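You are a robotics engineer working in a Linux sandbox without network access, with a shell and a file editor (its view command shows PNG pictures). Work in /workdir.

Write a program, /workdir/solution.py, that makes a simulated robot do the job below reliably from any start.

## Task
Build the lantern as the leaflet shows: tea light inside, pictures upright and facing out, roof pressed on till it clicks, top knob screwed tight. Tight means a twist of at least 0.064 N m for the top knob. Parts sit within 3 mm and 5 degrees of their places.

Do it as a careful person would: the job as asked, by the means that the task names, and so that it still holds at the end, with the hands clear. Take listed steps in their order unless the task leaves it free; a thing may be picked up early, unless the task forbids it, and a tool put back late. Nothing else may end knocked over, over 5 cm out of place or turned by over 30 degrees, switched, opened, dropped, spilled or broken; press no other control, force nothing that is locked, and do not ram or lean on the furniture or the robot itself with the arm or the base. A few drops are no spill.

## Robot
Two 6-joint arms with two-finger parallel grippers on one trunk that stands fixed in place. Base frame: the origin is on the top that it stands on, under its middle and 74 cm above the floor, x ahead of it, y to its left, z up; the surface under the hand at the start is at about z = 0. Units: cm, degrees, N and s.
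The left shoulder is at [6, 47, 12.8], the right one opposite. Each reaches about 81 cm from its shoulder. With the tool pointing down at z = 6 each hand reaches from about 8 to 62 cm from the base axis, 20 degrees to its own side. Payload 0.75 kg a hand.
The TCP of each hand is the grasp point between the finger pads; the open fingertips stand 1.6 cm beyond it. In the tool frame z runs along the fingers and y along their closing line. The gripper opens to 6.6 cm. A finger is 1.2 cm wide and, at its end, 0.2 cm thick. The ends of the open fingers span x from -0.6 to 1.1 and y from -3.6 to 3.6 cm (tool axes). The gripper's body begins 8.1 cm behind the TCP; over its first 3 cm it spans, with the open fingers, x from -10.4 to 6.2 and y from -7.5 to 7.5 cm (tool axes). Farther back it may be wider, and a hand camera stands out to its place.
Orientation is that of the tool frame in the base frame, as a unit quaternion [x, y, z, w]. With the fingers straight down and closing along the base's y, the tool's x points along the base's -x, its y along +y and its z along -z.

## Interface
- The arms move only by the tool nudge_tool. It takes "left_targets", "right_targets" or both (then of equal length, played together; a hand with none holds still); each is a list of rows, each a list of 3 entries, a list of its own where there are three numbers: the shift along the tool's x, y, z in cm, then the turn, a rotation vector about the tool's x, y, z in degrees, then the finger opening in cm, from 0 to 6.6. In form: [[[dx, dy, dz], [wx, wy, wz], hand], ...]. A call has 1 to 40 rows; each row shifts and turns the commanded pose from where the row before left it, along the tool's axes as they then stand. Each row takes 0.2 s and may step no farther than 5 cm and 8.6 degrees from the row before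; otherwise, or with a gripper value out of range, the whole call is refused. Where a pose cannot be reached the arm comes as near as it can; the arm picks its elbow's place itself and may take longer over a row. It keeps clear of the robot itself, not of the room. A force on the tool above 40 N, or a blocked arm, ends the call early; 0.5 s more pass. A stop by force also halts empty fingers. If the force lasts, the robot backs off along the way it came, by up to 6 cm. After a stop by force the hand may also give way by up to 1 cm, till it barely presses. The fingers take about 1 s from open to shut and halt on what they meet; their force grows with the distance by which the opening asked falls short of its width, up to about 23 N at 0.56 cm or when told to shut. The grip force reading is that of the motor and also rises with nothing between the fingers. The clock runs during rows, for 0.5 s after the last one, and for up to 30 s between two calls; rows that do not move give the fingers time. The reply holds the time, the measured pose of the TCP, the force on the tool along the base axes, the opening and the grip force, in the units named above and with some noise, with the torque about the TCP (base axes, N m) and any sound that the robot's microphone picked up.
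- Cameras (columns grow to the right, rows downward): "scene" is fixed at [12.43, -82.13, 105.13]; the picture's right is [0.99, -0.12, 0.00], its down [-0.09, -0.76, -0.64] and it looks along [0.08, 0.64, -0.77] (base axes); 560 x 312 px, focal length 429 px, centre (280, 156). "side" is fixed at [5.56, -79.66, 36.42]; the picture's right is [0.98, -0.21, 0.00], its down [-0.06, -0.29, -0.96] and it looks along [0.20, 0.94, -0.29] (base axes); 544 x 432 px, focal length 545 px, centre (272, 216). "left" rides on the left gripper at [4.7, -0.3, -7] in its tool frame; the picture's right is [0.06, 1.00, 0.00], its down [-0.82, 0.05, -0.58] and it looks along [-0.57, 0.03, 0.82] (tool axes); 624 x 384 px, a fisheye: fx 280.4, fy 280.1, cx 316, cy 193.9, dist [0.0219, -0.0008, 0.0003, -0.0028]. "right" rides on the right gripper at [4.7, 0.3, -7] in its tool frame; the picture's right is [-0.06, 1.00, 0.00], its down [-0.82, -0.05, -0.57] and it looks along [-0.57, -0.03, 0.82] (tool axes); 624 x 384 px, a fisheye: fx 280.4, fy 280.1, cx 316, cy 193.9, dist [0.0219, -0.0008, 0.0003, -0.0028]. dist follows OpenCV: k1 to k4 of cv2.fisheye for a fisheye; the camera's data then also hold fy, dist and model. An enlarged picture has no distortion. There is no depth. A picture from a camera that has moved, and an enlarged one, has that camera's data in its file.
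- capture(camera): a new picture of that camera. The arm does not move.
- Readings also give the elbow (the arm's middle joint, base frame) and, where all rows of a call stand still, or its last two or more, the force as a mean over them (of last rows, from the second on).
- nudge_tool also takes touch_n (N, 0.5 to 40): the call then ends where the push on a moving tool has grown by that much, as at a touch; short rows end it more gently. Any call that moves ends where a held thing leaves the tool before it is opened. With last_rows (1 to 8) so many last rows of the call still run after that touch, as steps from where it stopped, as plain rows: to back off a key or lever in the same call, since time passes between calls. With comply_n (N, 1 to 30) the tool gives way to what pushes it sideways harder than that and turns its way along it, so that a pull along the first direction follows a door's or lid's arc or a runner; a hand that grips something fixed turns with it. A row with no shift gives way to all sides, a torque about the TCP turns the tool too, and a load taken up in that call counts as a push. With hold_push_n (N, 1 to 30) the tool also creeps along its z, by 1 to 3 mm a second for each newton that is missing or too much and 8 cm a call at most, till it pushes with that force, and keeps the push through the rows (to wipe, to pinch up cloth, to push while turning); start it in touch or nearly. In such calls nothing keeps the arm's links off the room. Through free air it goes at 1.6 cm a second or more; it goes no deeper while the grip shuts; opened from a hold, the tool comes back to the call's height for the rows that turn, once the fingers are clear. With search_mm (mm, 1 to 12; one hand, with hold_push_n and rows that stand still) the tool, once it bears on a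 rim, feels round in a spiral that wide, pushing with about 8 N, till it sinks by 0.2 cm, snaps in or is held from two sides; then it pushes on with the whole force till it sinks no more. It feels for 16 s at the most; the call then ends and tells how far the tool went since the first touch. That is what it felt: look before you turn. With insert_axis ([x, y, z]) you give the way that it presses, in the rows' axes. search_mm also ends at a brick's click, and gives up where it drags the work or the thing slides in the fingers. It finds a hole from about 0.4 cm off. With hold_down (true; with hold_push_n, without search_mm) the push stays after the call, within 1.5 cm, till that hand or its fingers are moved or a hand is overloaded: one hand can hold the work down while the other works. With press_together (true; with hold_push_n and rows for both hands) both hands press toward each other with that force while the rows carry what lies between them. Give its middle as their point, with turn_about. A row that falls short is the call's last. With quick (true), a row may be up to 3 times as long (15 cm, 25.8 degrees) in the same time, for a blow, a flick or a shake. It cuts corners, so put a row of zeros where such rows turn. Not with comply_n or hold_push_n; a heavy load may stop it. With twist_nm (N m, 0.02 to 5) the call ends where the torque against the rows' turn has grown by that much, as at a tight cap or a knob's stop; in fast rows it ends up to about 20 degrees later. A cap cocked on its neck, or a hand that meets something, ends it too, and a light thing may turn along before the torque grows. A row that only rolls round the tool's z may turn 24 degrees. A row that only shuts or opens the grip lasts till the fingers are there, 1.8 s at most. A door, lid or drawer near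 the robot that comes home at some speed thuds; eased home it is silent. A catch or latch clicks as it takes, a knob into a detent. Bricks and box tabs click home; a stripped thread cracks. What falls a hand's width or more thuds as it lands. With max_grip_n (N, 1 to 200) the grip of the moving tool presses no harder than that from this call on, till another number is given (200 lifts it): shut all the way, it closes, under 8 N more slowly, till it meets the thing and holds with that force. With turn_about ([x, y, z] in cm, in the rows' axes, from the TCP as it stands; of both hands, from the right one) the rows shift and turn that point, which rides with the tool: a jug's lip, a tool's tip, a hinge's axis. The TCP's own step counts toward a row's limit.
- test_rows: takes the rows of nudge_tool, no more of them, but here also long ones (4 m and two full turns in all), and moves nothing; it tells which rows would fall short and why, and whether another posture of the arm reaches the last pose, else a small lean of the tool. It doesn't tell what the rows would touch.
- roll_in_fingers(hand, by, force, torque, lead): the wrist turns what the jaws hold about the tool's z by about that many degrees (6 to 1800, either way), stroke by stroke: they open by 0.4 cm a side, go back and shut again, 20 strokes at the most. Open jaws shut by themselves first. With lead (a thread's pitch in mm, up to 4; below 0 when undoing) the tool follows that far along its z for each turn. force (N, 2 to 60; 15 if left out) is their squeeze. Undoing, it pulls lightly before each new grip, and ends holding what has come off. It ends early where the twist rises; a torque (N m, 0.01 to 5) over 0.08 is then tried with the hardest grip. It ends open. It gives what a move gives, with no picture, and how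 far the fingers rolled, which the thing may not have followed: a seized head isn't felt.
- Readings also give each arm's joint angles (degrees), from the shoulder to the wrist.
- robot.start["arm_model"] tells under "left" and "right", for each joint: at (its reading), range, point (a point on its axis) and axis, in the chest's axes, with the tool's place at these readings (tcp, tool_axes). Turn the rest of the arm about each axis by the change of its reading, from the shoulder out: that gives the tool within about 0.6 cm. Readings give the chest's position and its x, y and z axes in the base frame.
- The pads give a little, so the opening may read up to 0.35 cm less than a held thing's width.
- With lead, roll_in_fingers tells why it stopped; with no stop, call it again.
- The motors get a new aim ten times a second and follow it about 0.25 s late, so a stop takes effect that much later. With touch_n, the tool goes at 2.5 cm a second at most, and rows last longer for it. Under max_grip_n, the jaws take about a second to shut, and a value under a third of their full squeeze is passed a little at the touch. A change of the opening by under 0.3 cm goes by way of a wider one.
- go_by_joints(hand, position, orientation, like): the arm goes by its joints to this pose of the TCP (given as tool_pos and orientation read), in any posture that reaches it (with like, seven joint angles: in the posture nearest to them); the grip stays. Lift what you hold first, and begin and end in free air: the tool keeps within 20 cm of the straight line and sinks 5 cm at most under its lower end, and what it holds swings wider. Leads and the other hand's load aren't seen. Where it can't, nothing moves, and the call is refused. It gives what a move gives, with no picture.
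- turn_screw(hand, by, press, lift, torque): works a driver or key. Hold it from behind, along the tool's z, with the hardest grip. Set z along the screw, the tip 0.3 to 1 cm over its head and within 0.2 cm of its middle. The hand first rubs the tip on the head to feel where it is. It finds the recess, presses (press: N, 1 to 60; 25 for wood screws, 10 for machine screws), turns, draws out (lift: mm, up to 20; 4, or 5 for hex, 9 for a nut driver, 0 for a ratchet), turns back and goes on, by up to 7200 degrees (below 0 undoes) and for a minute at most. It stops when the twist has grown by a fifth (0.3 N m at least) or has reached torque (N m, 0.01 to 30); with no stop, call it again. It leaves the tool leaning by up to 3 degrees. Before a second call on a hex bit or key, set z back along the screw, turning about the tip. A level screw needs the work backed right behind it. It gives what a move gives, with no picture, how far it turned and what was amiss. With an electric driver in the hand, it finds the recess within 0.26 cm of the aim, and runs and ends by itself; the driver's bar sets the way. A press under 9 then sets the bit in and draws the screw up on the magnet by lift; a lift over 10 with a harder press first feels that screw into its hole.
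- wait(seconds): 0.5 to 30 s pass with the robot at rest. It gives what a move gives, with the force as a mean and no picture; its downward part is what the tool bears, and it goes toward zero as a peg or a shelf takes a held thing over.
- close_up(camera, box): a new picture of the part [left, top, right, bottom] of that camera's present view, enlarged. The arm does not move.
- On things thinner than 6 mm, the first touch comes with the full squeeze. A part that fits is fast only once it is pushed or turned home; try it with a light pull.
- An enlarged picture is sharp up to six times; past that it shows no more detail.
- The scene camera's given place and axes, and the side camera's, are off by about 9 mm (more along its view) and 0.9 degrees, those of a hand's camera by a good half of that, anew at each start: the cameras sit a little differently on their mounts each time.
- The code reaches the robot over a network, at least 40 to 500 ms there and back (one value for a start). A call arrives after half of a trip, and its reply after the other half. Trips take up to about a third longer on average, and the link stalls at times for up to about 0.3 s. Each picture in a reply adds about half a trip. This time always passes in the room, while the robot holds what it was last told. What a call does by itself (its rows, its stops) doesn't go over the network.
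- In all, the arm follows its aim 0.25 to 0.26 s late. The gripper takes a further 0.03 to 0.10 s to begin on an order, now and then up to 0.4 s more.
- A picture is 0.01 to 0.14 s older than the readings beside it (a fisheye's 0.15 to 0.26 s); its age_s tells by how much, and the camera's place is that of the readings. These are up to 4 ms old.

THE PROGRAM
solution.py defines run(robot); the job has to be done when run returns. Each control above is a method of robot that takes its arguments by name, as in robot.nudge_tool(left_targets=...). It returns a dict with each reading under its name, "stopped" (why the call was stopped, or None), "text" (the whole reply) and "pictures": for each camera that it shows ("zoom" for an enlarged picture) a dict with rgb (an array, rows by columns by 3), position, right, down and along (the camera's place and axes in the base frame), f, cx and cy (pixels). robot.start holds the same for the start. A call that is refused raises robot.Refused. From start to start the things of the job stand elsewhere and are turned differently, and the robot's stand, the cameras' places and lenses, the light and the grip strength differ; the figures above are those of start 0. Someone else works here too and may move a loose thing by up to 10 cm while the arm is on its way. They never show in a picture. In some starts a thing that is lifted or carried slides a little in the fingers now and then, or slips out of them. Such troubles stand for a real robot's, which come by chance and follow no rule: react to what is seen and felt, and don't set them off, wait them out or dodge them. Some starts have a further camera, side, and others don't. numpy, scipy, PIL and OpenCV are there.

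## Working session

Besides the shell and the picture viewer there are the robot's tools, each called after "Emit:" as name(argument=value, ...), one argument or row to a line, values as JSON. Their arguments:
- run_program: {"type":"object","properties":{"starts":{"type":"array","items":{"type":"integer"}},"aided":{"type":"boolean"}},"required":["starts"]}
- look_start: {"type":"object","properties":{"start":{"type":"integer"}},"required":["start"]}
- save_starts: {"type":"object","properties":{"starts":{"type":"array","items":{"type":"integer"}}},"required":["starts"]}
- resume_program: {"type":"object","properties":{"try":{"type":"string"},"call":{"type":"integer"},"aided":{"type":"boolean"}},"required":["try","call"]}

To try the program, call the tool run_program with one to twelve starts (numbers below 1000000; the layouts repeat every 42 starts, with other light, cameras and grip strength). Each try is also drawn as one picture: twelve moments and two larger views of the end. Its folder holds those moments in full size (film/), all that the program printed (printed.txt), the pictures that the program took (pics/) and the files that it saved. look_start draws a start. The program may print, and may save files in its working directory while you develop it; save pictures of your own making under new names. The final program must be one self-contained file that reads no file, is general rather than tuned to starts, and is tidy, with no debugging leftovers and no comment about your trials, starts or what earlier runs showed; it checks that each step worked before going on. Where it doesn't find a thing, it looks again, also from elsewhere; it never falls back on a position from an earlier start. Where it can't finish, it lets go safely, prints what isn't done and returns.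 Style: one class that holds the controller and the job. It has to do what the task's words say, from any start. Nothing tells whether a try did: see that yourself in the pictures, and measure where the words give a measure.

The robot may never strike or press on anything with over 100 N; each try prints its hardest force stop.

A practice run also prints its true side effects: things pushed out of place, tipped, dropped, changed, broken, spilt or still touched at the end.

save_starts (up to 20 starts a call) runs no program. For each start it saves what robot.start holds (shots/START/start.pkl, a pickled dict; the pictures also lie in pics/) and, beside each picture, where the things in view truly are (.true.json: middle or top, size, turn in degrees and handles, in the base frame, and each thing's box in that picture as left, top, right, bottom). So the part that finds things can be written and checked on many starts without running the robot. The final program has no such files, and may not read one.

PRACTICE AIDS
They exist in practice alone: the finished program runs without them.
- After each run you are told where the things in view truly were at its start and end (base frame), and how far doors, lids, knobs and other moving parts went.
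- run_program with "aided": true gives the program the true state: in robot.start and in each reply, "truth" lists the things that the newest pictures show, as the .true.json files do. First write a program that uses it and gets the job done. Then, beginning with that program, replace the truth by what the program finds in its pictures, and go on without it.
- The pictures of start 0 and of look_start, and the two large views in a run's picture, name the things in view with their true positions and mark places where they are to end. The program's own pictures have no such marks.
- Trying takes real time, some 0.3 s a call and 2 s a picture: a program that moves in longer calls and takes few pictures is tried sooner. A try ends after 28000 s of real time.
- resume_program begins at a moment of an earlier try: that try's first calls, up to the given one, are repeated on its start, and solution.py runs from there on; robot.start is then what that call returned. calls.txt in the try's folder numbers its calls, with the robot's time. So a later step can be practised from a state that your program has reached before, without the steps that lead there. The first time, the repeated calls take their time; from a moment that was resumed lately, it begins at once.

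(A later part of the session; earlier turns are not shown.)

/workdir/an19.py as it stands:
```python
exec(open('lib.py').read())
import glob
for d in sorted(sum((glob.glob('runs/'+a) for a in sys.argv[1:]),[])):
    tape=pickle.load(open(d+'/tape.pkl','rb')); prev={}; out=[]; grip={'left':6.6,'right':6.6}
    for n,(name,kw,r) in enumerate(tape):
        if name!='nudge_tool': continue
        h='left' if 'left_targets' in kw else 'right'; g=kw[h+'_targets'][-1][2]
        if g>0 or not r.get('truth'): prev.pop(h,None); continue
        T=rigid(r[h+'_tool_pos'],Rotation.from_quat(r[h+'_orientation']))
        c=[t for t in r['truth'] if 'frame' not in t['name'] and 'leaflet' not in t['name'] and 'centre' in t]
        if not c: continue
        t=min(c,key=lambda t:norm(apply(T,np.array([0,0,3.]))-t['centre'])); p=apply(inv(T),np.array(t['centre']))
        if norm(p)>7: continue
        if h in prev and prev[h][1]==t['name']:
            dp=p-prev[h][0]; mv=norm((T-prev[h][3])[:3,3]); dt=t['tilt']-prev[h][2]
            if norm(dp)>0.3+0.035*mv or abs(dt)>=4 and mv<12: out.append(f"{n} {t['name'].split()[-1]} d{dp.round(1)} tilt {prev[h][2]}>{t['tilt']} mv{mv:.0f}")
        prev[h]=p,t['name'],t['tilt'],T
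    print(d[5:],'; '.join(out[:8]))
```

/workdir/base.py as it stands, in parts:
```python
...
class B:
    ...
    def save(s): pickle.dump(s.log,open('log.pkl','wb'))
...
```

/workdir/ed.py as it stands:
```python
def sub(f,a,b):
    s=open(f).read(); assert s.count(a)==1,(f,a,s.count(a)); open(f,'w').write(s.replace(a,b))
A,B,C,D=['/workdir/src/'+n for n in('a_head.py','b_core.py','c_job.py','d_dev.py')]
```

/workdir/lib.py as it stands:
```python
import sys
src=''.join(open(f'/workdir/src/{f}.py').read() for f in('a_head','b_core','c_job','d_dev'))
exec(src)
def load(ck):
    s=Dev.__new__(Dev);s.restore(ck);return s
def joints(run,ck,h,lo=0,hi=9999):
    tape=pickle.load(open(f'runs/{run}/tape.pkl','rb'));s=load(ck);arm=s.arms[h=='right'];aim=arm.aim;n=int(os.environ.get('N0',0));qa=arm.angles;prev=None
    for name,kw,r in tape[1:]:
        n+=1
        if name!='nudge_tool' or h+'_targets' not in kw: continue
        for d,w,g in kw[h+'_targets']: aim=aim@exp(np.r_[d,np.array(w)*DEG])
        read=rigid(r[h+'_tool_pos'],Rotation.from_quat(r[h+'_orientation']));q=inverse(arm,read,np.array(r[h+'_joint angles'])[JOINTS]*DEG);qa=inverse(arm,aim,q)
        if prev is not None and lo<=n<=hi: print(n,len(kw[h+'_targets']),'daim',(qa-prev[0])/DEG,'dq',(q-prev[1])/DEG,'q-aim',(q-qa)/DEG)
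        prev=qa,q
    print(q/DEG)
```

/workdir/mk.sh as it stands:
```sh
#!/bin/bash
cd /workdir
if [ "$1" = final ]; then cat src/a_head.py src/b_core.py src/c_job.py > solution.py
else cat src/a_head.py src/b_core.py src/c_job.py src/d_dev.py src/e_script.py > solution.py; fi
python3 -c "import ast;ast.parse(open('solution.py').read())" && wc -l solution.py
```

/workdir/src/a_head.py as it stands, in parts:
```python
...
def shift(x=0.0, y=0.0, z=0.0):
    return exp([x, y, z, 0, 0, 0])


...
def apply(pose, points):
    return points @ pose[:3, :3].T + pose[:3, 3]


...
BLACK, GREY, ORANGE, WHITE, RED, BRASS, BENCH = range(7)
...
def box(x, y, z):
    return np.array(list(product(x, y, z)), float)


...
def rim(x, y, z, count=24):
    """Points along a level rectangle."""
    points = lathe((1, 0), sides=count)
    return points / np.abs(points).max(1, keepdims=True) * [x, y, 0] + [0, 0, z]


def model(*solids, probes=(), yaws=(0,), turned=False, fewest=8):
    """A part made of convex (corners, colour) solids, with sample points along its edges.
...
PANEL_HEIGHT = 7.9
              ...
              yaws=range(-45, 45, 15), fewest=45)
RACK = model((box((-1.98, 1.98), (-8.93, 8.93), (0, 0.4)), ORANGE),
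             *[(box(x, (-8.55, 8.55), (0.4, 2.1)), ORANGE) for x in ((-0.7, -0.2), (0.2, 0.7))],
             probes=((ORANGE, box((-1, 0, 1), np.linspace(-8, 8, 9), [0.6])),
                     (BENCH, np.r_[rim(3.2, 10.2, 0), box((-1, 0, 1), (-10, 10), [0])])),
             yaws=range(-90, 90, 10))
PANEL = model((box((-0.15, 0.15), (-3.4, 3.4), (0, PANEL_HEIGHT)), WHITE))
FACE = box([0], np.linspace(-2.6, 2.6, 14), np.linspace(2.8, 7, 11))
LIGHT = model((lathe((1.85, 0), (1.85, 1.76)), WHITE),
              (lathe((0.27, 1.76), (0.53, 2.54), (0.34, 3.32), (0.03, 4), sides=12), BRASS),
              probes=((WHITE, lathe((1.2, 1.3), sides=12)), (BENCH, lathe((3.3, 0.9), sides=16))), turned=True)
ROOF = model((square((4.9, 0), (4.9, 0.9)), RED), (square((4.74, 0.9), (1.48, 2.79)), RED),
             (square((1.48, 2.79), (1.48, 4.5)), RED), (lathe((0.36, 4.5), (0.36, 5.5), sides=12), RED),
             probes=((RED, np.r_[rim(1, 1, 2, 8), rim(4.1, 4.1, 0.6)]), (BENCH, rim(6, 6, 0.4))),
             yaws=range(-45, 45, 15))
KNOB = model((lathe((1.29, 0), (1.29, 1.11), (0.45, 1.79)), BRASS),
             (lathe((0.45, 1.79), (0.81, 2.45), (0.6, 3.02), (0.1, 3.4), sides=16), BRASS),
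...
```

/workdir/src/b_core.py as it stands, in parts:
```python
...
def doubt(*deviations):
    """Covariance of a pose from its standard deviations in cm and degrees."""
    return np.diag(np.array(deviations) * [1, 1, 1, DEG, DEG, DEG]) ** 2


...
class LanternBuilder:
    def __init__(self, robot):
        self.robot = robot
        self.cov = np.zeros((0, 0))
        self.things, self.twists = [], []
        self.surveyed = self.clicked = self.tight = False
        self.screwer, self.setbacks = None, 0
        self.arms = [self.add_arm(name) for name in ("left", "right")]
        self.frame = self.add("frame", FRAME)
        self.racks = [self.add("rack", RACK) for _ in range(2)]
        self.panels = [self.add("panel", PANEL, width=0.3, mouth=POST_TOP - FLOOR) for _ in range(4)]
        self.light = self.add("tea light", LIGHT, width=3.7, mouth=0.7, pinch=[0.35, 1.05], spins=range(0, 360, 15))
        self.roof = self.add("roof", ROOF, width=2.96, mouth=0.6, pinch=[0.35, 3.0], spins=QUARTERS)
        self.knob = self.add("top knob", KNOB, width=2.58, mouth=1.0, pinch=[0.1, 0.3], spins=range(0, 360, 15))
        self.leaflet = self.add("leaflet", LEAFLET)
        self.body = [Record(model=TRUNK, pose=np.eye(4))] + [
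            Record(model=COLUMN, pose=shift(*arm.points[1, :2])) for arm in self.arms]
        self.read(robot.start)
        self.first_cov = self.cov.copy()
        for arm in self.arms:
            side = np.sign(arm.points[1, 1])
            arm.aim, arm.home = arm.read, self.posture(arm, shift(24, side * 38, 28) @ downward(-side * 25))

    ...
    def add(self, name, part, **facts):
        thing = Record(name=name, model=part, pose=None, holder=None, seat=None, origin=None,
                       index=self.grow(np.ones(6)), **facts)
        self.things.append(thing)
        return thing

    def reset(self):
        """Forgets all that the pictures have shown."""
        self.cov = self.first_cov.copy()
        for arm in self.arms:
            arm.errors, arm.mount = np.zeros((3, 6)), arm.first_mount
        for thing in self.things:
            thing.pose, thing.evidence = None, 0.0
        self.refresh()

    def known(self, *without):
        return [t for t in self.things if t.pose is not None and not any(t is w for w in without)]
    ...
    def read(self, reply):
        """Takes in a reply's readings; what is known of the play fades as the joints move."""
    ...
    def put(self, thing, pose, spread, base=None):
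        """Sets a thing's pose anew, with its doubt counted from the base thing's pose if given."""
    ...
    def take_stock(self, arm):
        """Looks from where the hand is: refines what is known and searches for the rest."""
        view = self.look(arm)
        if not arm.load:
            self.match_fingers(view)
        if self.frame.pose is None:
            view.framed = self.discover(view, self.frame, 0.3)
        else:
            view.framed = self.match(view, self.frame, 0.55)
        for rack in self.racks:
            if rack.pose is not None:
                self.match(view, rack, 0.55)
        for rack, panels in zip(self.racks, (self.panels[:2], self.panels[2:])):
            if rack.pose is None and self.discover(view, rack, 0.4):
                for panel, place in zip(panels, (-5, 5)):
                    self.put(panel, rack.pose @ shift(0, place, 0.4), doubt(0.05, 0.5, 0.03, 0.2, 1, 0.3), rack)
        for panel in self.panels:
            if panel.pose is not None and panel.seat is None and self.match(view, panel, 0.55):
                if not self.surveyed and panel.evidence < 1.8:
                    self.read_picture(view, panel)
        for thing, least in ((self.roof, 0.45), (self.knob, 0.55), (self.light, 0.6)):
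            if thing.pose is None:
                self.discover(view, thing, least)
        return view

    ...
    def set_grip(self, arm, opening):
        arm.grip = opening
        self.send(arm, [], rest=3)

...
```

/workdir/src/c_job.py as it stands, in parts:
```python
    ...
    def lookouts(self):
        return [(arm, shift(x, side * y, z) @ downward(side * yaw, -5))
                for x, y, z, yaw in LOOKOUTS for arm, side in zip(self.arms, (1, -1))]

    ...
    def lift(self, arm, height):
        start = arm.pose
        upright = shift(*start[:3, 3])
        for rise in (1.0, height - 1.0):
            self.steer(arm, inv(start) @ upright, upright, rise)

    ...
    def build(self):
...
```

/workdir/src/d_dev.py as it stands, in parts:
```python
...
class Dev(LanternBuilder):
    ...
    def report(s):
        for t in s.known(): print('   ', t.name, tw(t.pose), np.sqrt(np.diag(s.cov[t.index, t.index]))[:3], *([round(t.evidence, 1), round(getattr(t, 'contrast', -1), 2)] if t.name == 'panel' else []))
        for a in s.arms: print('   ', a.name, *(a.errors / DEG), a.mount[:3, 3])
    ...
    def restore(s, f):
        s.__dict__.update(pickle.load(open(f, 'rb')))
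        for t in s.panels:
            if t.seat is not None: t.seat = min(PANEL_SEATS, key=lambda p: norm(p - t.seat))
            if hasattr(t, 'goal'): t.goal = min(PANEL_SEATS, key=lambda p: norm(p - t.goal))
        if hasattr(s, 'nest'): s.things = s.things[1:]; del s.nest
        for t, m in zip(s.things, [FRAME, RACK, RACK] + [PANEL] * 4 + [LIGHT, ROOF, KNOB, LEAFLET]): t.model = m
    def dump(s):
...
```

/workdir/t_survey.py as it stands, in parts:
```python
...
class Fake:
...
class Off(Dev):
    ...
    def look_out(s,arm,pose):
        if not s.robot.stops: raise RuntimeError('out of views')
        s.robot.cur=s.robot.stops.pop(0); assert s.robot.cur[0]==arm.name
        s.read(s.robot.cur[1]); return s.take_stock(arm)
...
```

```bash
cd /workdir && python3 an19.py '03[1234]_*' | awk 'NF>1' | cut -c1-330; for d in runs/03[34]_*; do sed -n '1,/checkpoint s1/p' $d/log.txt | grep " ok sup" | awk -v d=$d '{for(i=1;i<=NF;i++) if($i=="chi" && $(i+1)>7) print d, $0}'; done | cut -c1-130
```

```text
031_start14 93 panel d[-0.6 -0.7 -0.1] tilt 1>1 mv16; 399 roof d[ 0.  -0.1 -0.4] tilt 0>0 mv0; 400 roof d[ 0.   0.1 -0.3] tilt 0>0 mv0; 425 roof d[ 0.1 -0.3 -0. ] tilt 0>0 mv0; 475 roof d[-0.2  0.3 -0. ] tilt 0>0 mv0
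031_start16 91 panel d[2.6 0.5 0. ] tilt 0>1 mv16; 143 panel d[0.3 1.3 0. ] tilt 1>0 mv23; 193 panel d[-2.2  1.   0.1] tilt 0>1 mv13; 346 knob d[0.5 3.  0. ] tilt 2>2 mv21; 347 knob d[-1.6 -1.5 -0. ] tilt 2>0 mv5; 362 roof d[ 0.2  0.8 -0. ] tilt 0>0 mv0; 363 roof d[ 0.6  0.6 -0. ] tilt 0>0 mv0; 364 roof d[ 0.8  0.2 -0. ] tilt 0>
031_start19 60 light d[-0. -0. -0.] tilt 6>2 mv1; 132 light d[-0.1  0.   0.1] tilt 1>6 mv3; 141 light d[-0.  -0.  -0.1] tilt 9>2 mv1; 206 light d[0.  0.  0.1] tilt 1>6 mv3; 214 light d[-0.1  0.  -0.1] tilt 9>2 mv1; 240 light d[0.  0.  0.1] tilt 1>6 mv2; 249 light d[-0.1 -0.1 -0.1] tilt 10>2 mv1; 493 light d[0.  0.  0.1] tilt 1>5
031_start20 88 panel d[-0.8 -0.3 -0.1] tilt 1>1 mv16; 198 panel d[ 0.8 -0.2 -0. ] tilt 1>1 mv14; 401 roof d[-0.  -0.  -0.3] tilt 0>0 mv0; 409 roof d[ 0.1 -0.1 -0.3] tilt 0>0 mv0; 416 roof d[-0.1 -0.3 -0. ] tilt 0>0 mv0; 419 roof d[-0.3  0.2 -0. ] tilt 0>0 mv0; 491 roof d[-0.1  0.3  0. ] tilt 0>0 mv0
031_start21 197 panel d[-0.4  1.5 -0.1] tilt 1>1 mv15; 351 roof d[ 0.  -0.  -0.3] tilt 0>0 mv0; 356 roof d[ 0.1 -0.  -0.3] tilt 0>0 mv0; 366 roof d[ 0.   0.3 -0. ] tilt 0>0 mv0
031_start22 429 roof d[-0.3  0.1 -0. ] tilt 0>0 mv0
031_start23 88 panel d[-0.5 -0.7  0. ] tilt 1>2 mv15
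031_start24 353 roof d[-0.1 -0.2 -0.8] tilt 0>0 mv1; 356 roof d[ 0.1  0.2 -0.3] tilt 0>0 mv0; 361 roof d[ 0.2 -0.1  0.3] tilt 1>0 mv0; 369 roof d[0.1 0.3 0. ] tilt 0>0 mv0
031_start25 39 light d[0.3 2.1 0.1] tilt 2>1 mv20; 40 light d[-0.7 -0.2  0.1] tilt 1>0 mv4; 86 panel d[1.8 0.9 0.3] tilt 1>3 mv16; 193 panel d[-1.1  0.  -0.1] tilt 1>1 mv14; 341 knob d[0.8 0.5 0.6] tilt 2>0 mv23; 376 knob d[-1.7 -1.1  0.1] tilt 1>1 mv22; 388 roof d[-0.  -0.  -0.6] tilt 0>0 mv1; 390 roof d[ 0.1  0.6 -0. ] tilt 0>
031_start4 194 panel d[-0.3  1.1 -0.1] tilt 1>1 mv15; 247 panel d[ 1.2 -0.  -0.1] tilt 1>1 mv16; 355 roof d[ 0.2 -0.1 -0.2] tilt 0>0 mv0; 364 roof d[ 0.4 -0.1  0.1] tilt 0>0 mv0; 365 roof d[ 0.3 -0.4  0. ] tilt 0>0 mv0; 366 roof d[ 0.1 -0.5  0. ] tilt 0>0 mv0; 367 roof d[-0.2 -0.4 -0. ] tilt 0>1 mv0; 368 roof d[-0.4 -0.4 -0. ] t
031_start6 90 panel d[-1.2 -1.3  0.3] tilt 1>3 mv16; 144 panel d[-0.1 -1.3  0.1] tilt 1>1 mv23; 247 panel d[-0.4  1.  -0.1] tilt 1>0 mv15; 382 knob d[ 1.2 -0.2 -0.1] tilt 1>3 mv23; 394 roof d[-0.  -0.1 -0.4] tilt 0>0 mv0; 398 roof d[ 0.1 -0.5 -0. ] tilt 0>0 mv0; 399 roof d[-0.2 -0.3 -0. ] tilt 0>0 mv0; 400 roof d[-0.4 -0.3 -0. ]
031_start7 87 panel d[-0.5 -1.  -0. ] tilt 1>1 mv16; 91 panel d[-0.1  0.1 -0.1] tilt 1>7 mv2; 94 panel d[-0.1  0.1 -0.1] tilt 7>14 mv1; 100 panel d[ 0.1 -0.2  0.1] tilt 14>3 mv3; 220 panel d[-0.1  1.2 -0.3] tilt 1>1 mv14; 369 roof d[-0.  -0.1 -0.5] tilt 0>0 mv0; 372 roof d[-0.  -0.  -0.3] tilt 0>0 mv0; 378 roof d[ 0.2 -0.3 -0. ]
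032_start19 93 panel d[ 1.3 -0.5  0.1] tilt 1>1 mv16; 146 panel d[0.2 0.  0.6] tilt 1>4 mv4; 240 panel d[-0.7  0.8  0.1] tilt 2>1 mv15; 393 knob d[0.8 1.  0.4] tilt 1>4 mv20; 394 knob d[-1.  -0.   0.1] tilt 4>1 mv7; 408 roof d[ 0.3  0.3 -0. ] tilt 0>0 mv0; 410 roof d[ 0.4  0.1 -0. ] tilt 0>0 mv0; 412 roof d[ 0.4 -0.1 -0. ] tilt 
032_start24 389 roof d[-0.2 -0.2 -0.9] tilt 0>0 mv1; 392 roof d[0.5 0.1 0.7] tilt 0>0 mv1; 394 roof d[-0.   0.1 -0.4] tilt 0>0 mv0; 396 roof d[ 0.  -0.1 -0.4] tilt 0>0 mv0; 401 roof d[-0.2  0.1 -0.3] tilt 0>0 mv0; 405 roof d[ 0.2 -0.  -1.2] tilt 0>0 mv1
032_start26 95 panel d[-1.8  0.6  0.1] tilt 1>1 mv16; 398 roof d[-0.1 -0.1 -0.4] tilt 0>0 mv0; 400 roof d[-0.3 -0.4 -0. ] tilt 0>0 mv0; 402 roof d[-0.5 -0.2  0. ] tilt 0>0 mv0; 403 roof d[-0.6  0.1 -0. ] tilt 0>0 mv0; 405 roof d[-0.5  0.4 -0. ] tilt 0>0 mv0; 406 roof d[-0.2  0.6 -0. ] tilt 0>0 mv0; 407 roof d[ 0.1  0.6 -0. ] til
032_start27 385 roof d[ 0.   0.  -0.3] tilt 0>0 mv0; 388 roof d[ 0.1 -0.  -0.3] tilt 0>0 mv0
032_start28 301 roof d[-0.1  0.1  0. ] tilt 1>12 mv4; 314 roof d[-0.1  0.1  0.2] tilt 14>2 mv2; 419 roof d[-0.2 -0.3 -0. ] tilt 0>0 mv0
032_start29 101 panel d[-1.4  0.3 -0.1] tilt 1>1 mv16; 265 panel d[-1.1 -0.7 -0.2] tilt 1>1 mv15; 404 knob d[-0.6 -1.2 -0.1] tilt 2>2 mv20; 405 knob d[ 1.   0.4 -0. ] tilt 2>0 mv5; 410 roof d[ 0.  -0.  -0.7] tilt 0>0 mv1; 416 roof d[-0.3 -0.2  0. ] tilt 0>0 mv0; 418 roof d[-0.5 -0.1 -0. ] tilt 0>1 mv0; 420 roof d[-0.4  0.1 -0. ]
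032_start30 199 panel d[-0.7  0.8 -0.2] tilt 1>1 mv15; 365 panel d[-0.3  0.1 -0.3] tilt 17>23 mv1; 366 panel d[-0.2 -0.  -0.3] tilt 23>30 mv1; 390 panel d[-0.1  0.  -0.2] tilt 35>39 mv0; 467 panel d[ 0.1 -0.  -0. ] tilt 40>35 mv1; 609 roof d[-0.  -0.2 -0.4] tilt 0>0 mv0
032_start31 136 light d[ 0.1 -0.1 -0.4] tilt 0>0 mv0; 146 light d[ 0.5 -0.  -0.1] tilt 1>19 mv1; 149 light d[ 0.5 -0.1 -0.4] tilt 19>32 mv7; 151 light d[-0.  0.  0.] tilt 30>25 mv5; 169 light d[-0.1 -0.1 -0.1] tilt 32>28 mv0
032_start32 87 panel d[-1.  -0.8 -0.2] tilt 1>0 mv16; 196 panel d[0.9 0.  0.2] tilt 1>0 mv15; 305 roof d[ 1.1  0.3 -0.1] tilt 1>0 mv23; 390 roof d[ 0.   0.  -0.3] tilt 0>0 mv0; 400 roof d[ 0.1  0.  -0.3] tilt 0>0 mv0; 401 roof d[ 0.1 -0.3 -0. ] tilt 0>0 mv0; 403 roof d[-0.  -0.4 -0. ] tilt 0>0 mv0; 404 roof d[-0.3 -0.3 -0. ] til
032_start33 92 panel d[1.  1.7 0.1] tilt 1>1 mv16; 146 panel d[-0.4  1.1 -0. ] tilt 1>1 mv23; 312 roof d[-0.   0.1  0.4] tilt 0>0 mv0; 393 roof d[ 0.1  0.  -0.4] tilt 0>0 mv0; 396 roof d[-0.   0.1 -0.3] tilt 0>0 mv0; 397 roof d[ 0.1  0.  -0.4] tilt 0>0 mv0; 400 roof d[-0.3  0.5  0. ] tilt 0>0 mv0; 402 roof d[-0.   0.5  0. ] tilt
032_start34 87 panel d[ 1.6 -0.3 -0.1] tilt 0>1 mv16; 193 panel d[-1.   1.   0.2] tilt 1>1 mv14; 351 roof d[ 0.   0.  -0.4] tilt 0>0 mv0; 356 roof d[ 0.1 -0.1 -0.5] tilt 0>0 mv0; 357 roof d[-0.1  0.1 -0.3] tilt 0>0 mv0; 359 roof d[ 0.3  0.4 -0. ] tilt 0>0 mv0; 361 roof d[ 0.5  0.1 -0. ] tilt 0>0 mv0; 363 roof d[ 0.5 -0.1 -0. ] t
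032_start35 245 panel d[-0.5 -1.3  0. ] tilt 0>1 mv15; 302 roof d[-0.1  0.   0. ] tilt 1>13 mv4; 313 roof d[ 0.1 -0.  -0. ] tilt 7>2 mv1; 361 roof d[-0.   0.1 -0.7] tilt 0>0 mv1; 364 roof d[-0.   0.1 -0.3] tilt 0>0 mv0; 367 roof d[-0.5  0.5 -0. ] tilt 0>0 mv0; 369 roof d[-0.   0.6  0. ] tilt 0>1 mv0; 371 roof d[ 0.2  0.6 -0. ] t
033_start19 95 panel d[ 1.3 -0.5  0.1] tilt 2>3 mv16; 198 panel d[-0.7  0.7  0.2] tilt 1>1 mv14; 302 roof d[0.2 1.1 1.4] tilt 1>1 mv40; 362 knob d[0.7 1.  0.3] tilt 1>5 mv20; 363 knob d[-1.1 -0.1  0. ] tilt 5>1 mv7; 374 roof d[ 0.  -0.1 -0.4] tilt 0>0 mv0; 377 roof d[ 0.3  0.3 -0. ] tilt 0>0 mv0; 379 roof d[ 0.5  0.1 -0. ] tilt 
033_start26 98 panel d[-1.7  0.6  0.2] tilt 1>1 mv16; 362 roof d[-0.1  0.  -0.3] tilt 0>0 mv0; 365 roof d[-0.4 -0.3 -0.1] tilt 0>0 mv0; 367 roof d[-0.5 -0.2  0. ] tilt 0>0 mv0; 369 roof d[-0.6  0.1 -0. ] tilt 0>0 mv0; 370 roof d[-0.5  0.4 -0. ] tilt 0>0 mv0; 371 roof d[-0.2  0.5 -0. ] tilt 0>0 mv0; 372 roof d[ 0.   0.7 -0. ] til
033_start30 215 panel d[-0.7  0.8 -0.3] tilt 1>0 mv15; 403 roof d[-0.1 -0.1 -0.7] tilt 0>0 mv1; 405 roof d[ 0.1 -0.1 -0.5] tilt 0>0 mv0; 408 roof d[-0.   0.1 -0.4] tilt 0>0 mv0
033_start31 300 roof d[-0.3  0.1 -0. ] tilt 1>21 mv4; 306 roof d[ 0.1 -0.1 -0. ] tilt 24>10 mv2; 314 roof d[-0.  -0.1 -0.1] tilt 10>1 mv2; 414 roof d[-0.  -0.1 -0.5] tilt 0>0 mv1
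033_start36 47 light d[1.1 0.2 0.1] tilt 2>1 mv17; 95 panel d[-1.  -1.7 -0.1] tilt 1>1 mv16; 200 panel d[0.5 1.4 0.1] tilt 1>1 mv15; 307 roof d[-0.1 -0.1  0.1] tilt 1>7 mv4; 308 roof d[1.4 0.8 0.3] tilt 7>7 mv28; 312 roof d[-0.  -0.1 -0.1] tilt 7>3 mv1; 352 knob d[-1.7 -0.3  0.4] tilt 0>8 mv27; 353 knob d[ 0.2 -0.1  0.1] tilt 8>
033_start37 206 panel d[-0.2 -0.8  0.3] tilt 1>3 mv15; 258 panel d[-1.  -1.2 -0.1] tilt 1>1 mv16; 314 roof d[-0.3  1.3  0.1] tilt 0>1 mv29; 367 roof d[ 0.1  0.1 -0.7] tilt 0>0 mv1; 373 roof d[-0.2  0.2  0. ] tilt 0>0 mv0; 375 roof d[ 0.   0.3 -0. ] tilt 0>0 mv0; 377 roof d[ 0.1  0.3 -0. ] tilt 0>0 mv0; 379 roof d[ 0.3  0.2 -0. ]
033_start38 259 panel d[0.9 0.5 0.2] tilt 1>1 mv16; 357 knob d[-0.4 -0.4 -0. ] tilt 5>1 mv10; 375 roof d[ 0.3 -0.1 -0. ] tilt 1>0 mv0; 377 roof d[ 0.3 -0.1 -0. ] tilt 0>0 mv0; 380 roof d[-0.  -0.3 -0. ] tilt 0>0 mv0; 404 roof d[ 0.1 -0.3 -0. ] tilt 0>0 mv0; 405 roof d[-0.2 -0.2 -0. ] tilt 0>0 mv0; 506 roof d[-0.1 -0.3 -0. ] tilt
033_start39 95 panel d[-0.3  1.2  0.2] tilt 1>5 mv25; 96 panel d[ 0.2 -0.2  0.1] tilt 5>1 mv12; 200 panel d[0.7 0.6 0.1] tilt 1>1 mv15; 359 roof d[-0.2 -0.1 -0.4] tilt 0>0 mv0; 364 roof d[-0.3 -0.2 -0. ] tilt 0>0 mv0; 366 roof d[-0.3  0.   0. ] tilt 0>0 mv0; 374 roof d[ 0.2  0.3 -0. ] tilt 0>0 mv0; 391 roof d[-0.2 -0.3 -0. ] til
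034_start19 98 panel d[ 1.4 -0.6  0.7] tilt 0>5 mv16; 212 panel d[-0.8  0.8  0.2] tilt 1>2 mv14; 363 knob d[0.8 1.  0. ] tilt 1>5 mv20; 364 knob d[-1.  -0.1  0. ] tilt 5>1 mv7; 378 roof d[ 0.3  0.3 -0. ] tilt 0>0 mv0; 380 roof d[0.4 0.1 0. ] tilt 0>0 mv0; 381 roof d[ 0.4 -0.2 -0. ] tilt 0>0 mv0; 382 roof d[ 0.3 -0.3 -0. ] tilt 0
034_start31 132 panel d[0. 0. 0.] tilt 6>2 mv1; 349 roof d[-0.3 -0.   0.1] tilt 1>20 mv4; 355 roof d[ 0.  -0.1  0. ] tilt 22>9 mv2; 358 roof d[ 0. -0. -0.] tilt 9>1 mv0; 451 roof d[ 0.1 -0.1 -0.4] tilt 0>0 mv0
034_start42 145 panel d[ 0.6 -0.   0.8] tilt 1>11 mv4; 150 panel d[0.1 0.  0.2] tilt 11>5 mv1; 153 panel d[0. 0. 0.] tilt 5>1 mv1; 260 panel d[1.1 1.  0.2] tilt 1>1 mv16; 311 roof d[-0.1  0.1  0.2] tilt 1>18 mv4; 316 roof d[ 0.1 -0.   0. ] tilt 19>7 mv1; 317 roof d[ 0.1  0.  -0. ] tilt 7>3 mv0; 371 roof d[ 0.  -0.  -0.6] tilt 0>
034_start43 95 panel d[ 0.1  0.2 -0. ] tilt 5>1 mv12; 362 roof d[ 0.1 -0.  -0.4] tilt 0>0 mv0; 368 roof d[-0.   0.  -0.3] tilt 0>0 mv0
034_start44 202 panel d[-0.6 -1.2 -0. ] tilt 1>1 mv15; 357 roof d[ 0.  -0.  -0.6] tilt 0>0 mv1; 442 roof d[-0.3 -0.1 -0. ] tilt 0>0 mv0
034_start45 96 panel d[1.7 1.4 0.1] tilt 1>0 mv16; 149 panel d[-0.   1.3  0.2] tilt 1>0 mv23; 204 panel d[0.9 0.8 0.1] tilt 1>0 mv15; 367 roof d[-0.1 -0.1 -0.3] tilt 0>0 mv0; 369 roof d[-0.1  0.6 -0. ] tilt 0>0 mv0; 371 roof d[ 0.3  0.6 -0. ] tilt 0>0 mv0; 373 roof d[ 0.5  0.4 -0. ] tilt 0>0 mv0; 374 roof d[0.7 0.1 0. ] tilt 0>0
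034_start46 199 panel d[-0.3  1.  -0.1] tilt 1>1 mv15; 254 panel d[ 1.1  0.  -0. ] tilt 1>1 mv16; 350 knob d[-0.1  1.8  0.2] tilt 2>1 mv19; 355 roof d[ 0.1  0.  -0.5] tilt 0>0 mv0; 356 roof d[ 0.1 -0.1 -0.8] tilt 0>0 mv1; 360 roof d[-0.1  0.  -0.3] tilt 0>0 mv0; 361 roof d[ 0.5 -0.2  0. ] tilt 0>0 mv0; 363 roof d[ 0.3 -0.3 -0. ]
034_start47 59 light d[-0.7 -1.3  0. ] tilt 1>1 mv24; 108 panel d[-0.4  0.9  0.4] tilt 1>3 mv16; 273 panel d[-0.4  0.9 -0.1] tilt 1>0 mv15; 413 knob d[1.6 0.4 0. ] tilt 1>3 mv24; 414 knob d[-0.9  0.6 -0. ] tilt 3>1 mv8; 419 roof d[ 0.1  0.1 -0.8] tilt 0>0 mv1; 426 roof d[-0.  -0.1 -0.4] tilt 0>0 mv0; 429 roof d[ 0.5 -0.1 -0. ] t
034_start48 99 panel d[-1.3 -1.2 -0. ] tilt 1>0 mv16; 152 panel d[-0.  -1.1  0.1] tilt 1>1 mv23; 260 panel d[-0.4  0.9 -0.2] tilt 1>0 mv15; 399 knob d[ 1.2 -0.2  0. ] tilt 2>2 mv21; 405 roof d[ 0.3 -0.1 -1.1] tilt 0>0 mv1; 409 roof d[-0.  -0.1 -0.3] tilt 0>0 mv0; 411 roof d[ 0.  -0.5  0. ] tilt 0>0 mv0; 413 roof d[-0.2 -0.4  0. 
034_start49 95 panel d[-0.6 -1.1  0. ] tilt 1>0 mv16; 200 panel d[-0.1  1.1 -0.2] tilt 1>0 mv14; 403 roof d[ 0.1 -0.1 -0.4] tilt 0>0 mv0; 409 roof d[-0.1 -0.1 -0.3] tilt 0>0 mv0; 411 roof d[ 0.2 -0.2 -0. ] tilt 0>0 mv0; 413 roof d[ 0.1 -0.3  0. ] tilt 0>0 mv0; 415 roof d[-0.1 -0.3 -0. ] tilt 0>0 mv0; 416 roof d[-0.2 -0.2 -0. ] t
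034_start50 362 roof d[ 0.2  0.1 -0.6] tilt 0>0 mv1; 441 roof d[ 0.   0.3 -0. ] tilt 0>0 mv0
034_start51 403 roof d[ 0.1 -0.1 -0.3] tilt 0>0 mv0
runs/033_start19    m[14] r f280 fingers   ok sup 0.98 n 48 chi 10 [-0.57 -0.62  0.96  0.27  0.09 -0.47]
runs/033_start19    m[14] r f280 panel     ok sup 0.93 n 50 chi 8 [-0.25  0.26  0.69 -0.41  0.27 -0.17]
runs/033_start26    m[2] l f280 frame     ok sup 0.91 n 655 chi 8 [ 0.7  -0.09 -0.81  0.93  3.98 -3.66]
runs/034_start19    m[14] r f280 fingers   ok sup 0.98 n 48 chi 10 [-0.57 -0.62  0.96  0.27  0.08 -0.47]
runs/034_start31    m[2] l f280 rack      ok sup 0.71 n 167 chi 21 [ 3.09  1.24 -4.39  6.38 -1.46  2.74]
runs/034_start31    m[2] l f280 roof      ok sup 0.83 n 212 chi 11 [-0.78 -0.74  1.28  1.25  1.17  7.38]
runs/034_start31    m[2] l f280 top knob  ok sup 0.74 n 220 chi 8 [ 0.02 -0.09  0.77 -1.15 -0.35 -0.11]
runs/034_start31    m[4] l f280 rack      ok sup 0.55 n 165 chi 9 [-0.85 -0.51  0.92 -1.34  1.13 -2.28]
runs/034_start31    m[5] l f1051 panel     ok sup 0.67 n 64 chi 15 [ 0.01  0.2   0.85 -0.41 -1.14  0.37]
runs/034_start31    m[14] r f280 rack      ok sup 0.57 n 105 chi 8 [-0.67  0.37  0.04  0.14 -0.15 -3.41]
runs/034_start31    m[24] l f280 rack      ok sup 0.68 n 161 chi 14 [-0.78  0.8   1.18 -0.08  0.17  1.02]
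runs/034_start31    m[24] l f280 panel     ok sup 0.90 n 56 chi 14 [ 0.16 -0.29 -0.08 -0.85 -0.59 -0.47]
runs/034_start31    m[25] l f320 panel     ok sup 0.95 n 57 chi 19 [ 0.12 -0.08 -0.08 -1.32 -0.34 -0.52]
runs/034_start43    m[12] l f280 rack      ok sup 0.90 n 80 chi 8 [ 0.14  0.53  0.43  0.15 -0.36 -0.21]
runs/034_start43    m[14] r f280 fingers   ok sup 0.75 n 48 chi 8 [-0.69 -0.43  0.85  0.06 -0.12 -0.3 ]
runs/034_start43    m[14] r f280 frame     ok sup 0.89 n 431 chi 12 [ 1.82  1.91 -0.04  0.94 -0.78  5.85]
runs/034_start45    m[7] l f280 rack      ok sup 0.69 n 97 chi 8 [ 0.15  0.32  0.34 -0.02 -0.39 -0.14]
runs/034_start47    m[2] l f280 fingers   ok sup 0.79 n 48 chi 8 [ 0.7  -0.94  0.1  -0.21 -0.03  0.25]
runs/034_start48    m[6] l f280 rack      ok sup 0.61 n 89 chi 8 [-0.35  0.28  0.18  0.23  0.11  0.9 ]
```

```bash
cd /workdir && python3 - <<'E'
from PIL import Image
import glob
a=Image.open(glob.glob('runs/034_start31/ov/0002_*')[0]); b=Image.open(glob.glob('runs/034_start31/ov/0050_*')[0])
W=Image.new('RGB',(1248,768*1)); W.paste(a.resize((1248,768),Image.LANCZOS),(0,0)); W.save('/tmp/v.png')
E
```

```text
(no output)
```

View /tmp/v.png

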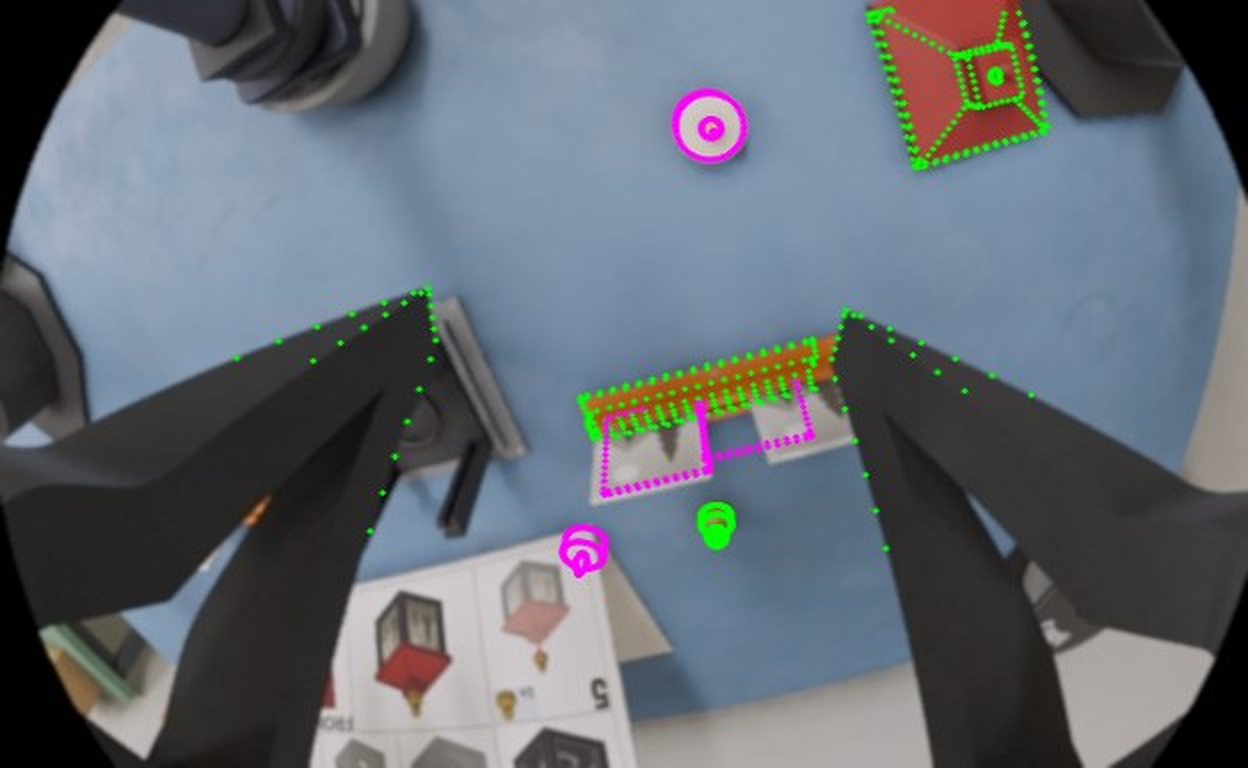

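```bash
cd /workdir && sed -n '40,80p' t_survey.py; python3 - <<'E'
exec(open('ed.py').read())
sub(A,'''RACK = model((box((-1.98, 1.98), (-8.93, 8.93), (0, 0.4)), ORANGE),
             *[(box(x, (-8.55, 8.55), (0.4, 2.1)), ORANGE) for x in ((-0.7, -0.2), (0.2, 0.7))],
             probes=((ORANGE, box((-1, 0, 1), np.linspace(-8, 8, 9), [0.6])),
                     (BENCH, np.r_[rim(3.2, 10.2, 0), box((-1, 0, 1), (-10, 10), [0])])),
             yaws=range(-90, 90, 10))
PANEL = model((box((-0.15, 0.15), (-3.4, 3.4), (0, PANEL_HEIGHT)), WHITE))
''','''PANEL = model((box((-0.15, 0.15), (-3.4, 3.4), (0, PANEL_HEIGHT)), WHITE))
RAILS = [(box((-1.98, 1.98), (-8.93, 8.93), (0, 0.4)), ORANGE)] + [
    (box(x, (-8.55, 8.55), (0.4, 2.1)), ORANGE) for x in ((-0.7, -0.2), (0.2, 0.7))]
SLOTS = [shift(0, y, 0.4) for y in (-5, 5)]
RACK = model(*RAILS)
FULL_RACK = model(*RAILS, *[(apply(slot, PANEL.corners), WHITE) for slot in SLOTS],
                  probes=((ORANGE, box((-1, 0, 1), np.linspace(-8, 8, 9), [0.6])),
                          (BENCH, np.r_[rim(3.2, 10.2, 0), box((-1, 0, 1), (-10, 10), [0])])),
                  yaws=range(-90, 90, 10))
''')
sub(B,'''self.racks = [self.add("rack", RACK) for _ in range(2)]''','''self.racks = [self.add("rack", FULL_RACK) for _ in range(2)]''')
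sub(B,'''            thing.pose, thing.evidence = None, 0.0
''','''            thing.pose, thing.evidence = None, 0.0
        for rack in self.racks:
            rack.model = FULL_RACK
''')
sub(B,'''                for panel, place in zip(panels, (-5, 5)):
                    self.put(panel, rack.pose @ shift(0, place, 0.4), doubt(0.05, 0.5, 0.03, 0.2, 1, 0.3), rack)
''','''                rack.model = RACK
                for panel, slot in zip(panels, SLOTS):
                    self.put(panel, rack.pose @ slot, doubt(0.05, 0.5, 0.03, 0.2, 1, 0.3), rack)
''')
E
```

```text
        if not key: continue
        if t.pose is None: out.append(f'{key[:5]} --'); continue
        c=min((np.array(x['centre'][:2])-t.pose[:2,3] for x in tr.values() if key in x['name']),key=norm)
        e=f'{key[:5]} {norm(c):.1f}'
        if key=='panel': e=f'P {norm(c):.1f}/{t.evidence:.0f}/{getattr(t,"contrast",-1):.2f}/{"+" if t.pose[0,0]>0 else "-"}'
        out.append(e)
    print(run[4:].ljust(8),ok,'|',' '.join(out),'| NO',buf.getvalue().count(' NO '),f'{time.process_time()-t0:.0f}s'); return s
if __name__=='__main__':
    for run in sys.argv[1:]: evaluate(os.path.basename(run),os.environ.get('V'))
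```

```bash
cd /workdir && cat > t_rack.py <<'E'
exec(open('t_survey.py').read().split("if __name__")[0])
for run in sys.argv[1:]:
    rob=Fake(os.path.basename(run)); rob.stops=rob.stops[:8]; s=Off(rob); buf=io.StringIO(); s.reset()
    with contextlib.redirect_stdout(buf):
        lk=s.lookouts()[0:8:2]+s.lookouts()[1:8:2]; first=[]
        for arm,pose in lk:
            n=sum(r.pose is not None for r in s.racks); p=buf.tell(); s.look_out(arm,pose)
            if sum(r.pose is not None for r in s.racks)>n:
                L=[l.split() for l in buf.getvalue()[p:].split('\n') if ' rack ' in l and ' ok ' in l]; first.append(f'{L[-1][6]}/{L[-1][10]}')
    tr={}
    for name,kw,r in rob.tape[:20]:
        for t in r.get('truth') or []: tr[(t['name'],*t['centre'])]=t
    err=[min(norm(np.array(x['centre'][:2])-t.pose[:2,3]) for x in tr.values() if 'panel' in x['name']) if t.pose is not None else 99 for t in s.panels]
    txt=buf.getvalue(); chis=[int(l.split(' chi ')[1].split()[0]) for l in txt.split('\n') if ' ok sup' in l and 'fingers' not in l]
    print(run[5:],*first,'err',np.round(err,1),'maxchi',max(chis),'NO',txt.count(' NO '),'missing',[t.name for t in s.things[:-1] if t.pose is None]); Dev.shots.clear()
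E
(python3 t_rack.py runs/034_* > /tmp/a.txt 2>&1 & python3 t_rack.py runs/033_* runs/032_start{27,28,29,32} > /tmp/b.txt 2>&1; wait); cat /tmp/a.txt /tmp/b.txt
```

```text
034_start19 0.89/1 0.63/2 err [0.8 0.9 0.6 0.7] maxchi 6 NO 3 missing []
034_start31 0.93/1 0.62/4 err [0.2 0.2 0.3 0.3] maxchi 4 NO 0 missing []
034_start42 0.88/2 0.86/2 err [0.7 0.9 0.1 0.3] maxchi 3 NO 0 missing []
034_start43 0.92/2 0.92/1 err [0.8 0.8 1.3 1.2] maxchi 14 NO 0 missing []
034_start44 0.80/1 0.93/2 err [0.2 0.1 0.5 0.4] maxchi 5 NO 0 missing []
034_start45 0.88/2 0.92/1 err [0.9 0.9 0.6 0.7] maxchi 7 NO 1 missing []
034_start46 0.81/1 0.81/3 err [0.7 0.7 0.9 0.9] maxchi 3 NO 2 missing []
034_start47 0.91/1 0.63/2 err [0.4 0.4 0.9 0.8] maxchi 6 NO 0 missing []
034_start48 0.87/0 0.92/1 err [0.2 0.1 0.6 0.5] maxchi 7 NO 3 missing []
034_start49 0.73/0 0.76/3 err [0.2 0.2 0.1 0.2] maxchi 6 NO 1 missing []
034_start50 0.85/1 0.93/2 err [0.3 0.3 0.4 0.4] maxchi 3 NO 1 missing []
034_start51 0.89/2 0.64/2 err [0.6 0.7 0.5 0.5] maxchi 5 NO 3 missing []
033_start19 0.88/1 0.61/3 err [0.7 0.8 0.6 0.6] maxchi 7 NO 3 missing []
033_start26 0.87/1 0.92/2 err [0.7 0.9 0.1 0.1] maxchi 8 NO 0 missing ['roof']
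033_start30 0.86/1 0.93/2 err [0.3 0.3 0.3 0.4] maxchi 5 NO 1 missing ['roof']
033_start31 0.92/0 0.65/3 err [0.2 0.2 0.4 0.4] maxchi 4 NO 0 missing []
033_start36 0.70/2 0.73/3 err [0.3 0.3 0.1 0.1] maxchi 5 NO 2 missing []
033_start37 0.93/2 0.93/3 err [0.5 0.7 0.2 0. ] maxchi 5 NO 0 missing []
033_start38 0.85/3 0.88/2 err [0.8 0.7 0.9 0.9] maxchi 3 NO 3 missing []
033_start39 0.94/3 0.89/1 err [0.5 0.6 0.6 0.6] maxchi 3 NO 1 missing []
032_start27 0.78/1 0.75/6 err [0.5 0.5 0.5 0.5] maxchi 6 NO 0 missing ['roof']
032_start28 0.89/3 0.84/3 err [0.2 0.3 0.5 0.3] maxchi 4 NO 0 missing []
032_start29 0.88/1 0.68/1 err [0.6 0.6 0.7 0.6] maxchi 12 NO 0 missing []
032_start32 0.92/2 0.67/1 err [0.2 0.2 0.3 0.3] maxchi 3 NO 2 missing []
```

```bash
cd /workdir && cat > src/e_script.py <<'E'
RESUME = None
def script(s):
    done = set(); lift = Dev.lift; height = 1.2 + 2.5 * (int(abs(s.robot.start['left_tool_pos'][0]) * 100) % 2)
    print('Setback: inject height', height)
    def faulty(self, arm, h):
        if arm.load and arm.load.name not in done:
            done.add(arm.load.name); lift(self, arm, height if arm.load.name != 'panel' else 1.2)
            print('## INJECT', arm.load.name); self.robot.nudge_tool(**{arm.name + '_targets': [[[0, 0, 0], [0, 0, 0], arm.load.width + 0.7]] * 3})
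            self.robot.nudge_tool(**{arm.name + '_targets': [[[0, 0, 0], [0, 0, 0], 0 if arm.load.name != 'panel' else 1.0]] * 3})
            if arm.load.name == 'panel':
                arm.grip = 1.0; keep, arm.load = arm.load, None; lift(self, arm, 3); arm.load = keep; arm.grip = 0; self.set_grip(arm, 0)
        lift(self, arm, h)
    Dev.lift = faulty
    s.build(); s.report()
E
sed -i 's/for t, m in zip(s.things, \[FRAME, RACK, RACK\]/for t, m in zip(s.things, [FRAME, RACK, RACK]/' src/d_dev.py; ./mk.sh
```

```text
1605 solution.py
```

Emit:
run_program(
  starts=[52,53,54,55],
  aided=true,
)

```text
start 52: the program ran to its end; ended at 1067 s after 729 calls; force stops 0; side effects: none; picture: runs/035_start52/film.png
truly, at the start (base frame, cm): electric tea light middle [4.5, -12.3, 2.0], turned -108.0 degrees; picture panel middle [24.5, 25.0, 4.4], turned -90.0 degrees; picture panel middle [24.5, 15.0, 4.4], turned -90.0 degrees; picture panel middle [24.5, -15.0, 4.4], turned -90.0 degrees; picture panel middle [24.5, -25.0, 4.4], turned -90.0 degrees; lantern roof middle [6.1, 29.7, 2.8], turned -11.0 degrees; top knob middle [7.6, 6.4, 1.7], turned 166.0 degrees; leaflet middle [41.2, -9.3, 13.3], turned -82.0 degrees; lantern frame middle [19.5, 0.0, 5.1], turned -90.0 degrees
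truly, at the end (base frame, cm): electric tea light middle [19.6, -0.1, 3.8], turned -109.0 degrees; picture panel middle [19.6, 3.8, 5.8], turned 179.0 degrees; picture panel middle [23.3, 0.0, 5.8], turned 89.0 degrees; picture panel middle [19.5, -3.8, 5.8], turned -1.0 degrees; picture panel middle [15.7, 0.1, 5.8], turned -91.0 degrees; lantern roof middle [19.5, 0.0, 11.9], turned 89.0 degrees; top knob middle [19.5, 0.0, 15.4], turned 124.0 degrees; leaflet middle [41.2, -9.3, 13.3], turned -82.0 degrees; stock carton middle [56.5, -54.0, 5.5], turned -85.0 degrees; filament spool middle [56.5, 54.0, 3.3], turned 36.0 degrees
Setback: inject height 1.2
Setback: the panel left the fingers
The lantern is built.
calls 729 pictures 136 cpu 75 clock 1067.1

start 53: the program ran to its end; ended at 1158 s after 686 calls; force stops 0; side effects: none; picture: runs/035_start53/film.png
truly, at the start (base frame, cm): electric tea light middle [30.3, 5.3, 2.0], turned 16.0 degrees; picture panel middle [19.5, 30.0, 4.4], turned -90.0 degrees; picture panel middle [19.5, 20.0, 4.4], turned -90.0 degrees; picture panel middle [19.5, -10.0, 4.4], turned -90.0 degrees; picture panel middle [19.5, -20.0, 4.4], turned -90.0 degrees; lantern roof middle [8.5, 20.6, 2.8], turned -84.0 degrees; top knob middle [25.1, -2.2, 1.7], turned 30.0 degrees; leaflet middle [47.4, 2.9, 13.3], turned -95.0 degrees; lantern frame middle [14.5, 5.0, 5.1], turned -90.0 degrees; stock carton middle [51.5, -49.0, 5.5], turned -85.0 degrees
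truly, at the end (base frame, cm): electric tea light middle [14.6, 5.0, 3.8], turned 11.0 degrees; picture panel middle [18.3, 5.0, 5.8], turned 90.0 degrees; picture panel middle [14.6, 8.8, 5.8], turned 180.0 degrees; picture panel middle [14.6, 1.2, 5.8], turned 0.0 degrees; picture panel middle [10.8, 5.0, 5.8], turned -90.0 degrees; lantern roof middle [14.5, 5.0, 11.9], turned -91.0 degrees; top knob middle [14.5, 5.0, 15.4], turned -113.0 degrees; stock carton middle [51.5, -49.0, 5.5], turned -85.0 degrees; lantern frame middle [14.5, 5.0, 5.1], turned -90.0 degrees; filament spool middle [51.5, 59.0, 3.3], turned 36.0 degrees
Setback: inject height 1.2
Setback: the panel left the fingers
The lantern is built.
calls 686 pictures 134 cpu 73 clock 1157.6

start 54: the program ran to its end; ended at 1153 s after 713 calls; force stops 0; side effects: none; picture: runs/035_start54/film.png
truly, at the start (base frame, cm): electric tea light middle [9.2, -10.9, 2.0], turned -69.0 degrees; picture panel middle [24.5, 25.0, 4.4], turned -90.0 degrees; picture panel middle [24.5, 15.0, 4.4], turned -90.0 degrees; picture panel middle [24.5, -15.0, 4.4], turned -90.0 degrees; picture panel middle [24.5, -25.0, 4.4], turned -90.0 degrees; lantern roof middle [6.6, 31.5, 2.8], turned 100.0 degrees; top knob middle [29.2, -4.8, 1.7], turned 31.0 degrees; lantern frame middle [19.5, 0.0, 5.1], turned -90.0 degrees; leaflet middle [47.8, -2.3, 13.3], turned -84.0 degrees; stock carton middle [56.5, -54.0, 5.5], turned -85.0 degrees
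truly, at the end (base frame, cm): electric tea light middle [19.4, -0.1, 3.8], turned -69.0 degrees; picture panel middle [19.6, 3.8, 5.8], turned 179.0 degrees; picture panel middle [23.3, 0.0, 5.8], turned 89.0 degrees; picture panel middle [19.4, -3.8, 5.8], turned -1.0 degrees; picture panel middle [15.7, 0.1, 5.8], turned -91.0 degrees; lantern roof middle [19.5, 0.0, 11.9], turned 179.0 degrees; top knob middle [19.5, 0.0, 15.4], turned 163.0 degrees; stock carton middle [56.5, -54.0, 5.5], turned -85.0 degrees; filament spool middle [56.5, 54.0, 3.3], turned 36.0 degrees
Setback: inject height 1.2
Setback: the panel left the fingers
The lantern is built.
calls 713 pictures 141 cpu 76 clock 1152.8

start 55: the program ran to its end; ended at 1248 s after 725 calls; force stops 0; side effects: none; picture: runs/035_start55/film.png
truly, at the start (base frame, cm): electric tea light middle [32.5, 33.7, 2.0], turned 142.0 degrees; picture panel middle [24.5, 25.0, 4.4], turned -90.0 degrees; picture panel middle [24.5, 15.0, 4.4], turned -90.0 degrees; picture panel middle [24.5, -15.0, 4.4], turned -90.0 degrees; picture panel middle [24.5, -25.0, 4.4], turned -90.0 degrees; lantern roof middle [2.2, 22.2, 2.8], turned 155.0 degrees; top knob middle [32.6, 11.2, 1.7], turned -38.0 degrees; leaflet middle [51.1, -5.0, 13.3], turned -89.0 degrees; lantern frame middle [19.5, 0.0, 5.1], turned -90.0 degrees
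truly, at the end (base frame, cm): electric tea light middle [19.5, -0.1, 3.8], turned 141.0 degrees; picture panel middle [19.6, 3.8, 5.8], turned 179.0 degrees; picture panel middle [23.3, 0.0, 5.8], turned 89.0 degrees; picture panel middle [19.5, -3.8, 5.8], turned -1.0 degrees; picture panel middle [15.7, 0.0, 5.8], turned -91.0 degrees; lantern roof middle [19.5, 0.0, 11.9], turned 179.0 degrees; top knob middle [19.5, 0.0, 15.4], turned 22.0 degrees; filament spool middle [56.5, 54.0, 3.3], turned 36.0 degrees; stock carton middle [56.5, -54.0, 5.5], turned -85.0 degrees
Setback: inject height 3.7
Setback: the tea light left the fingers
Setback: the panel left the fingers
Setback: the roof left the fingers
Setback: the top knob left the fingers
The lantern is built.
calls 725 pictures 147 cpu 68 clock 1248.1
```

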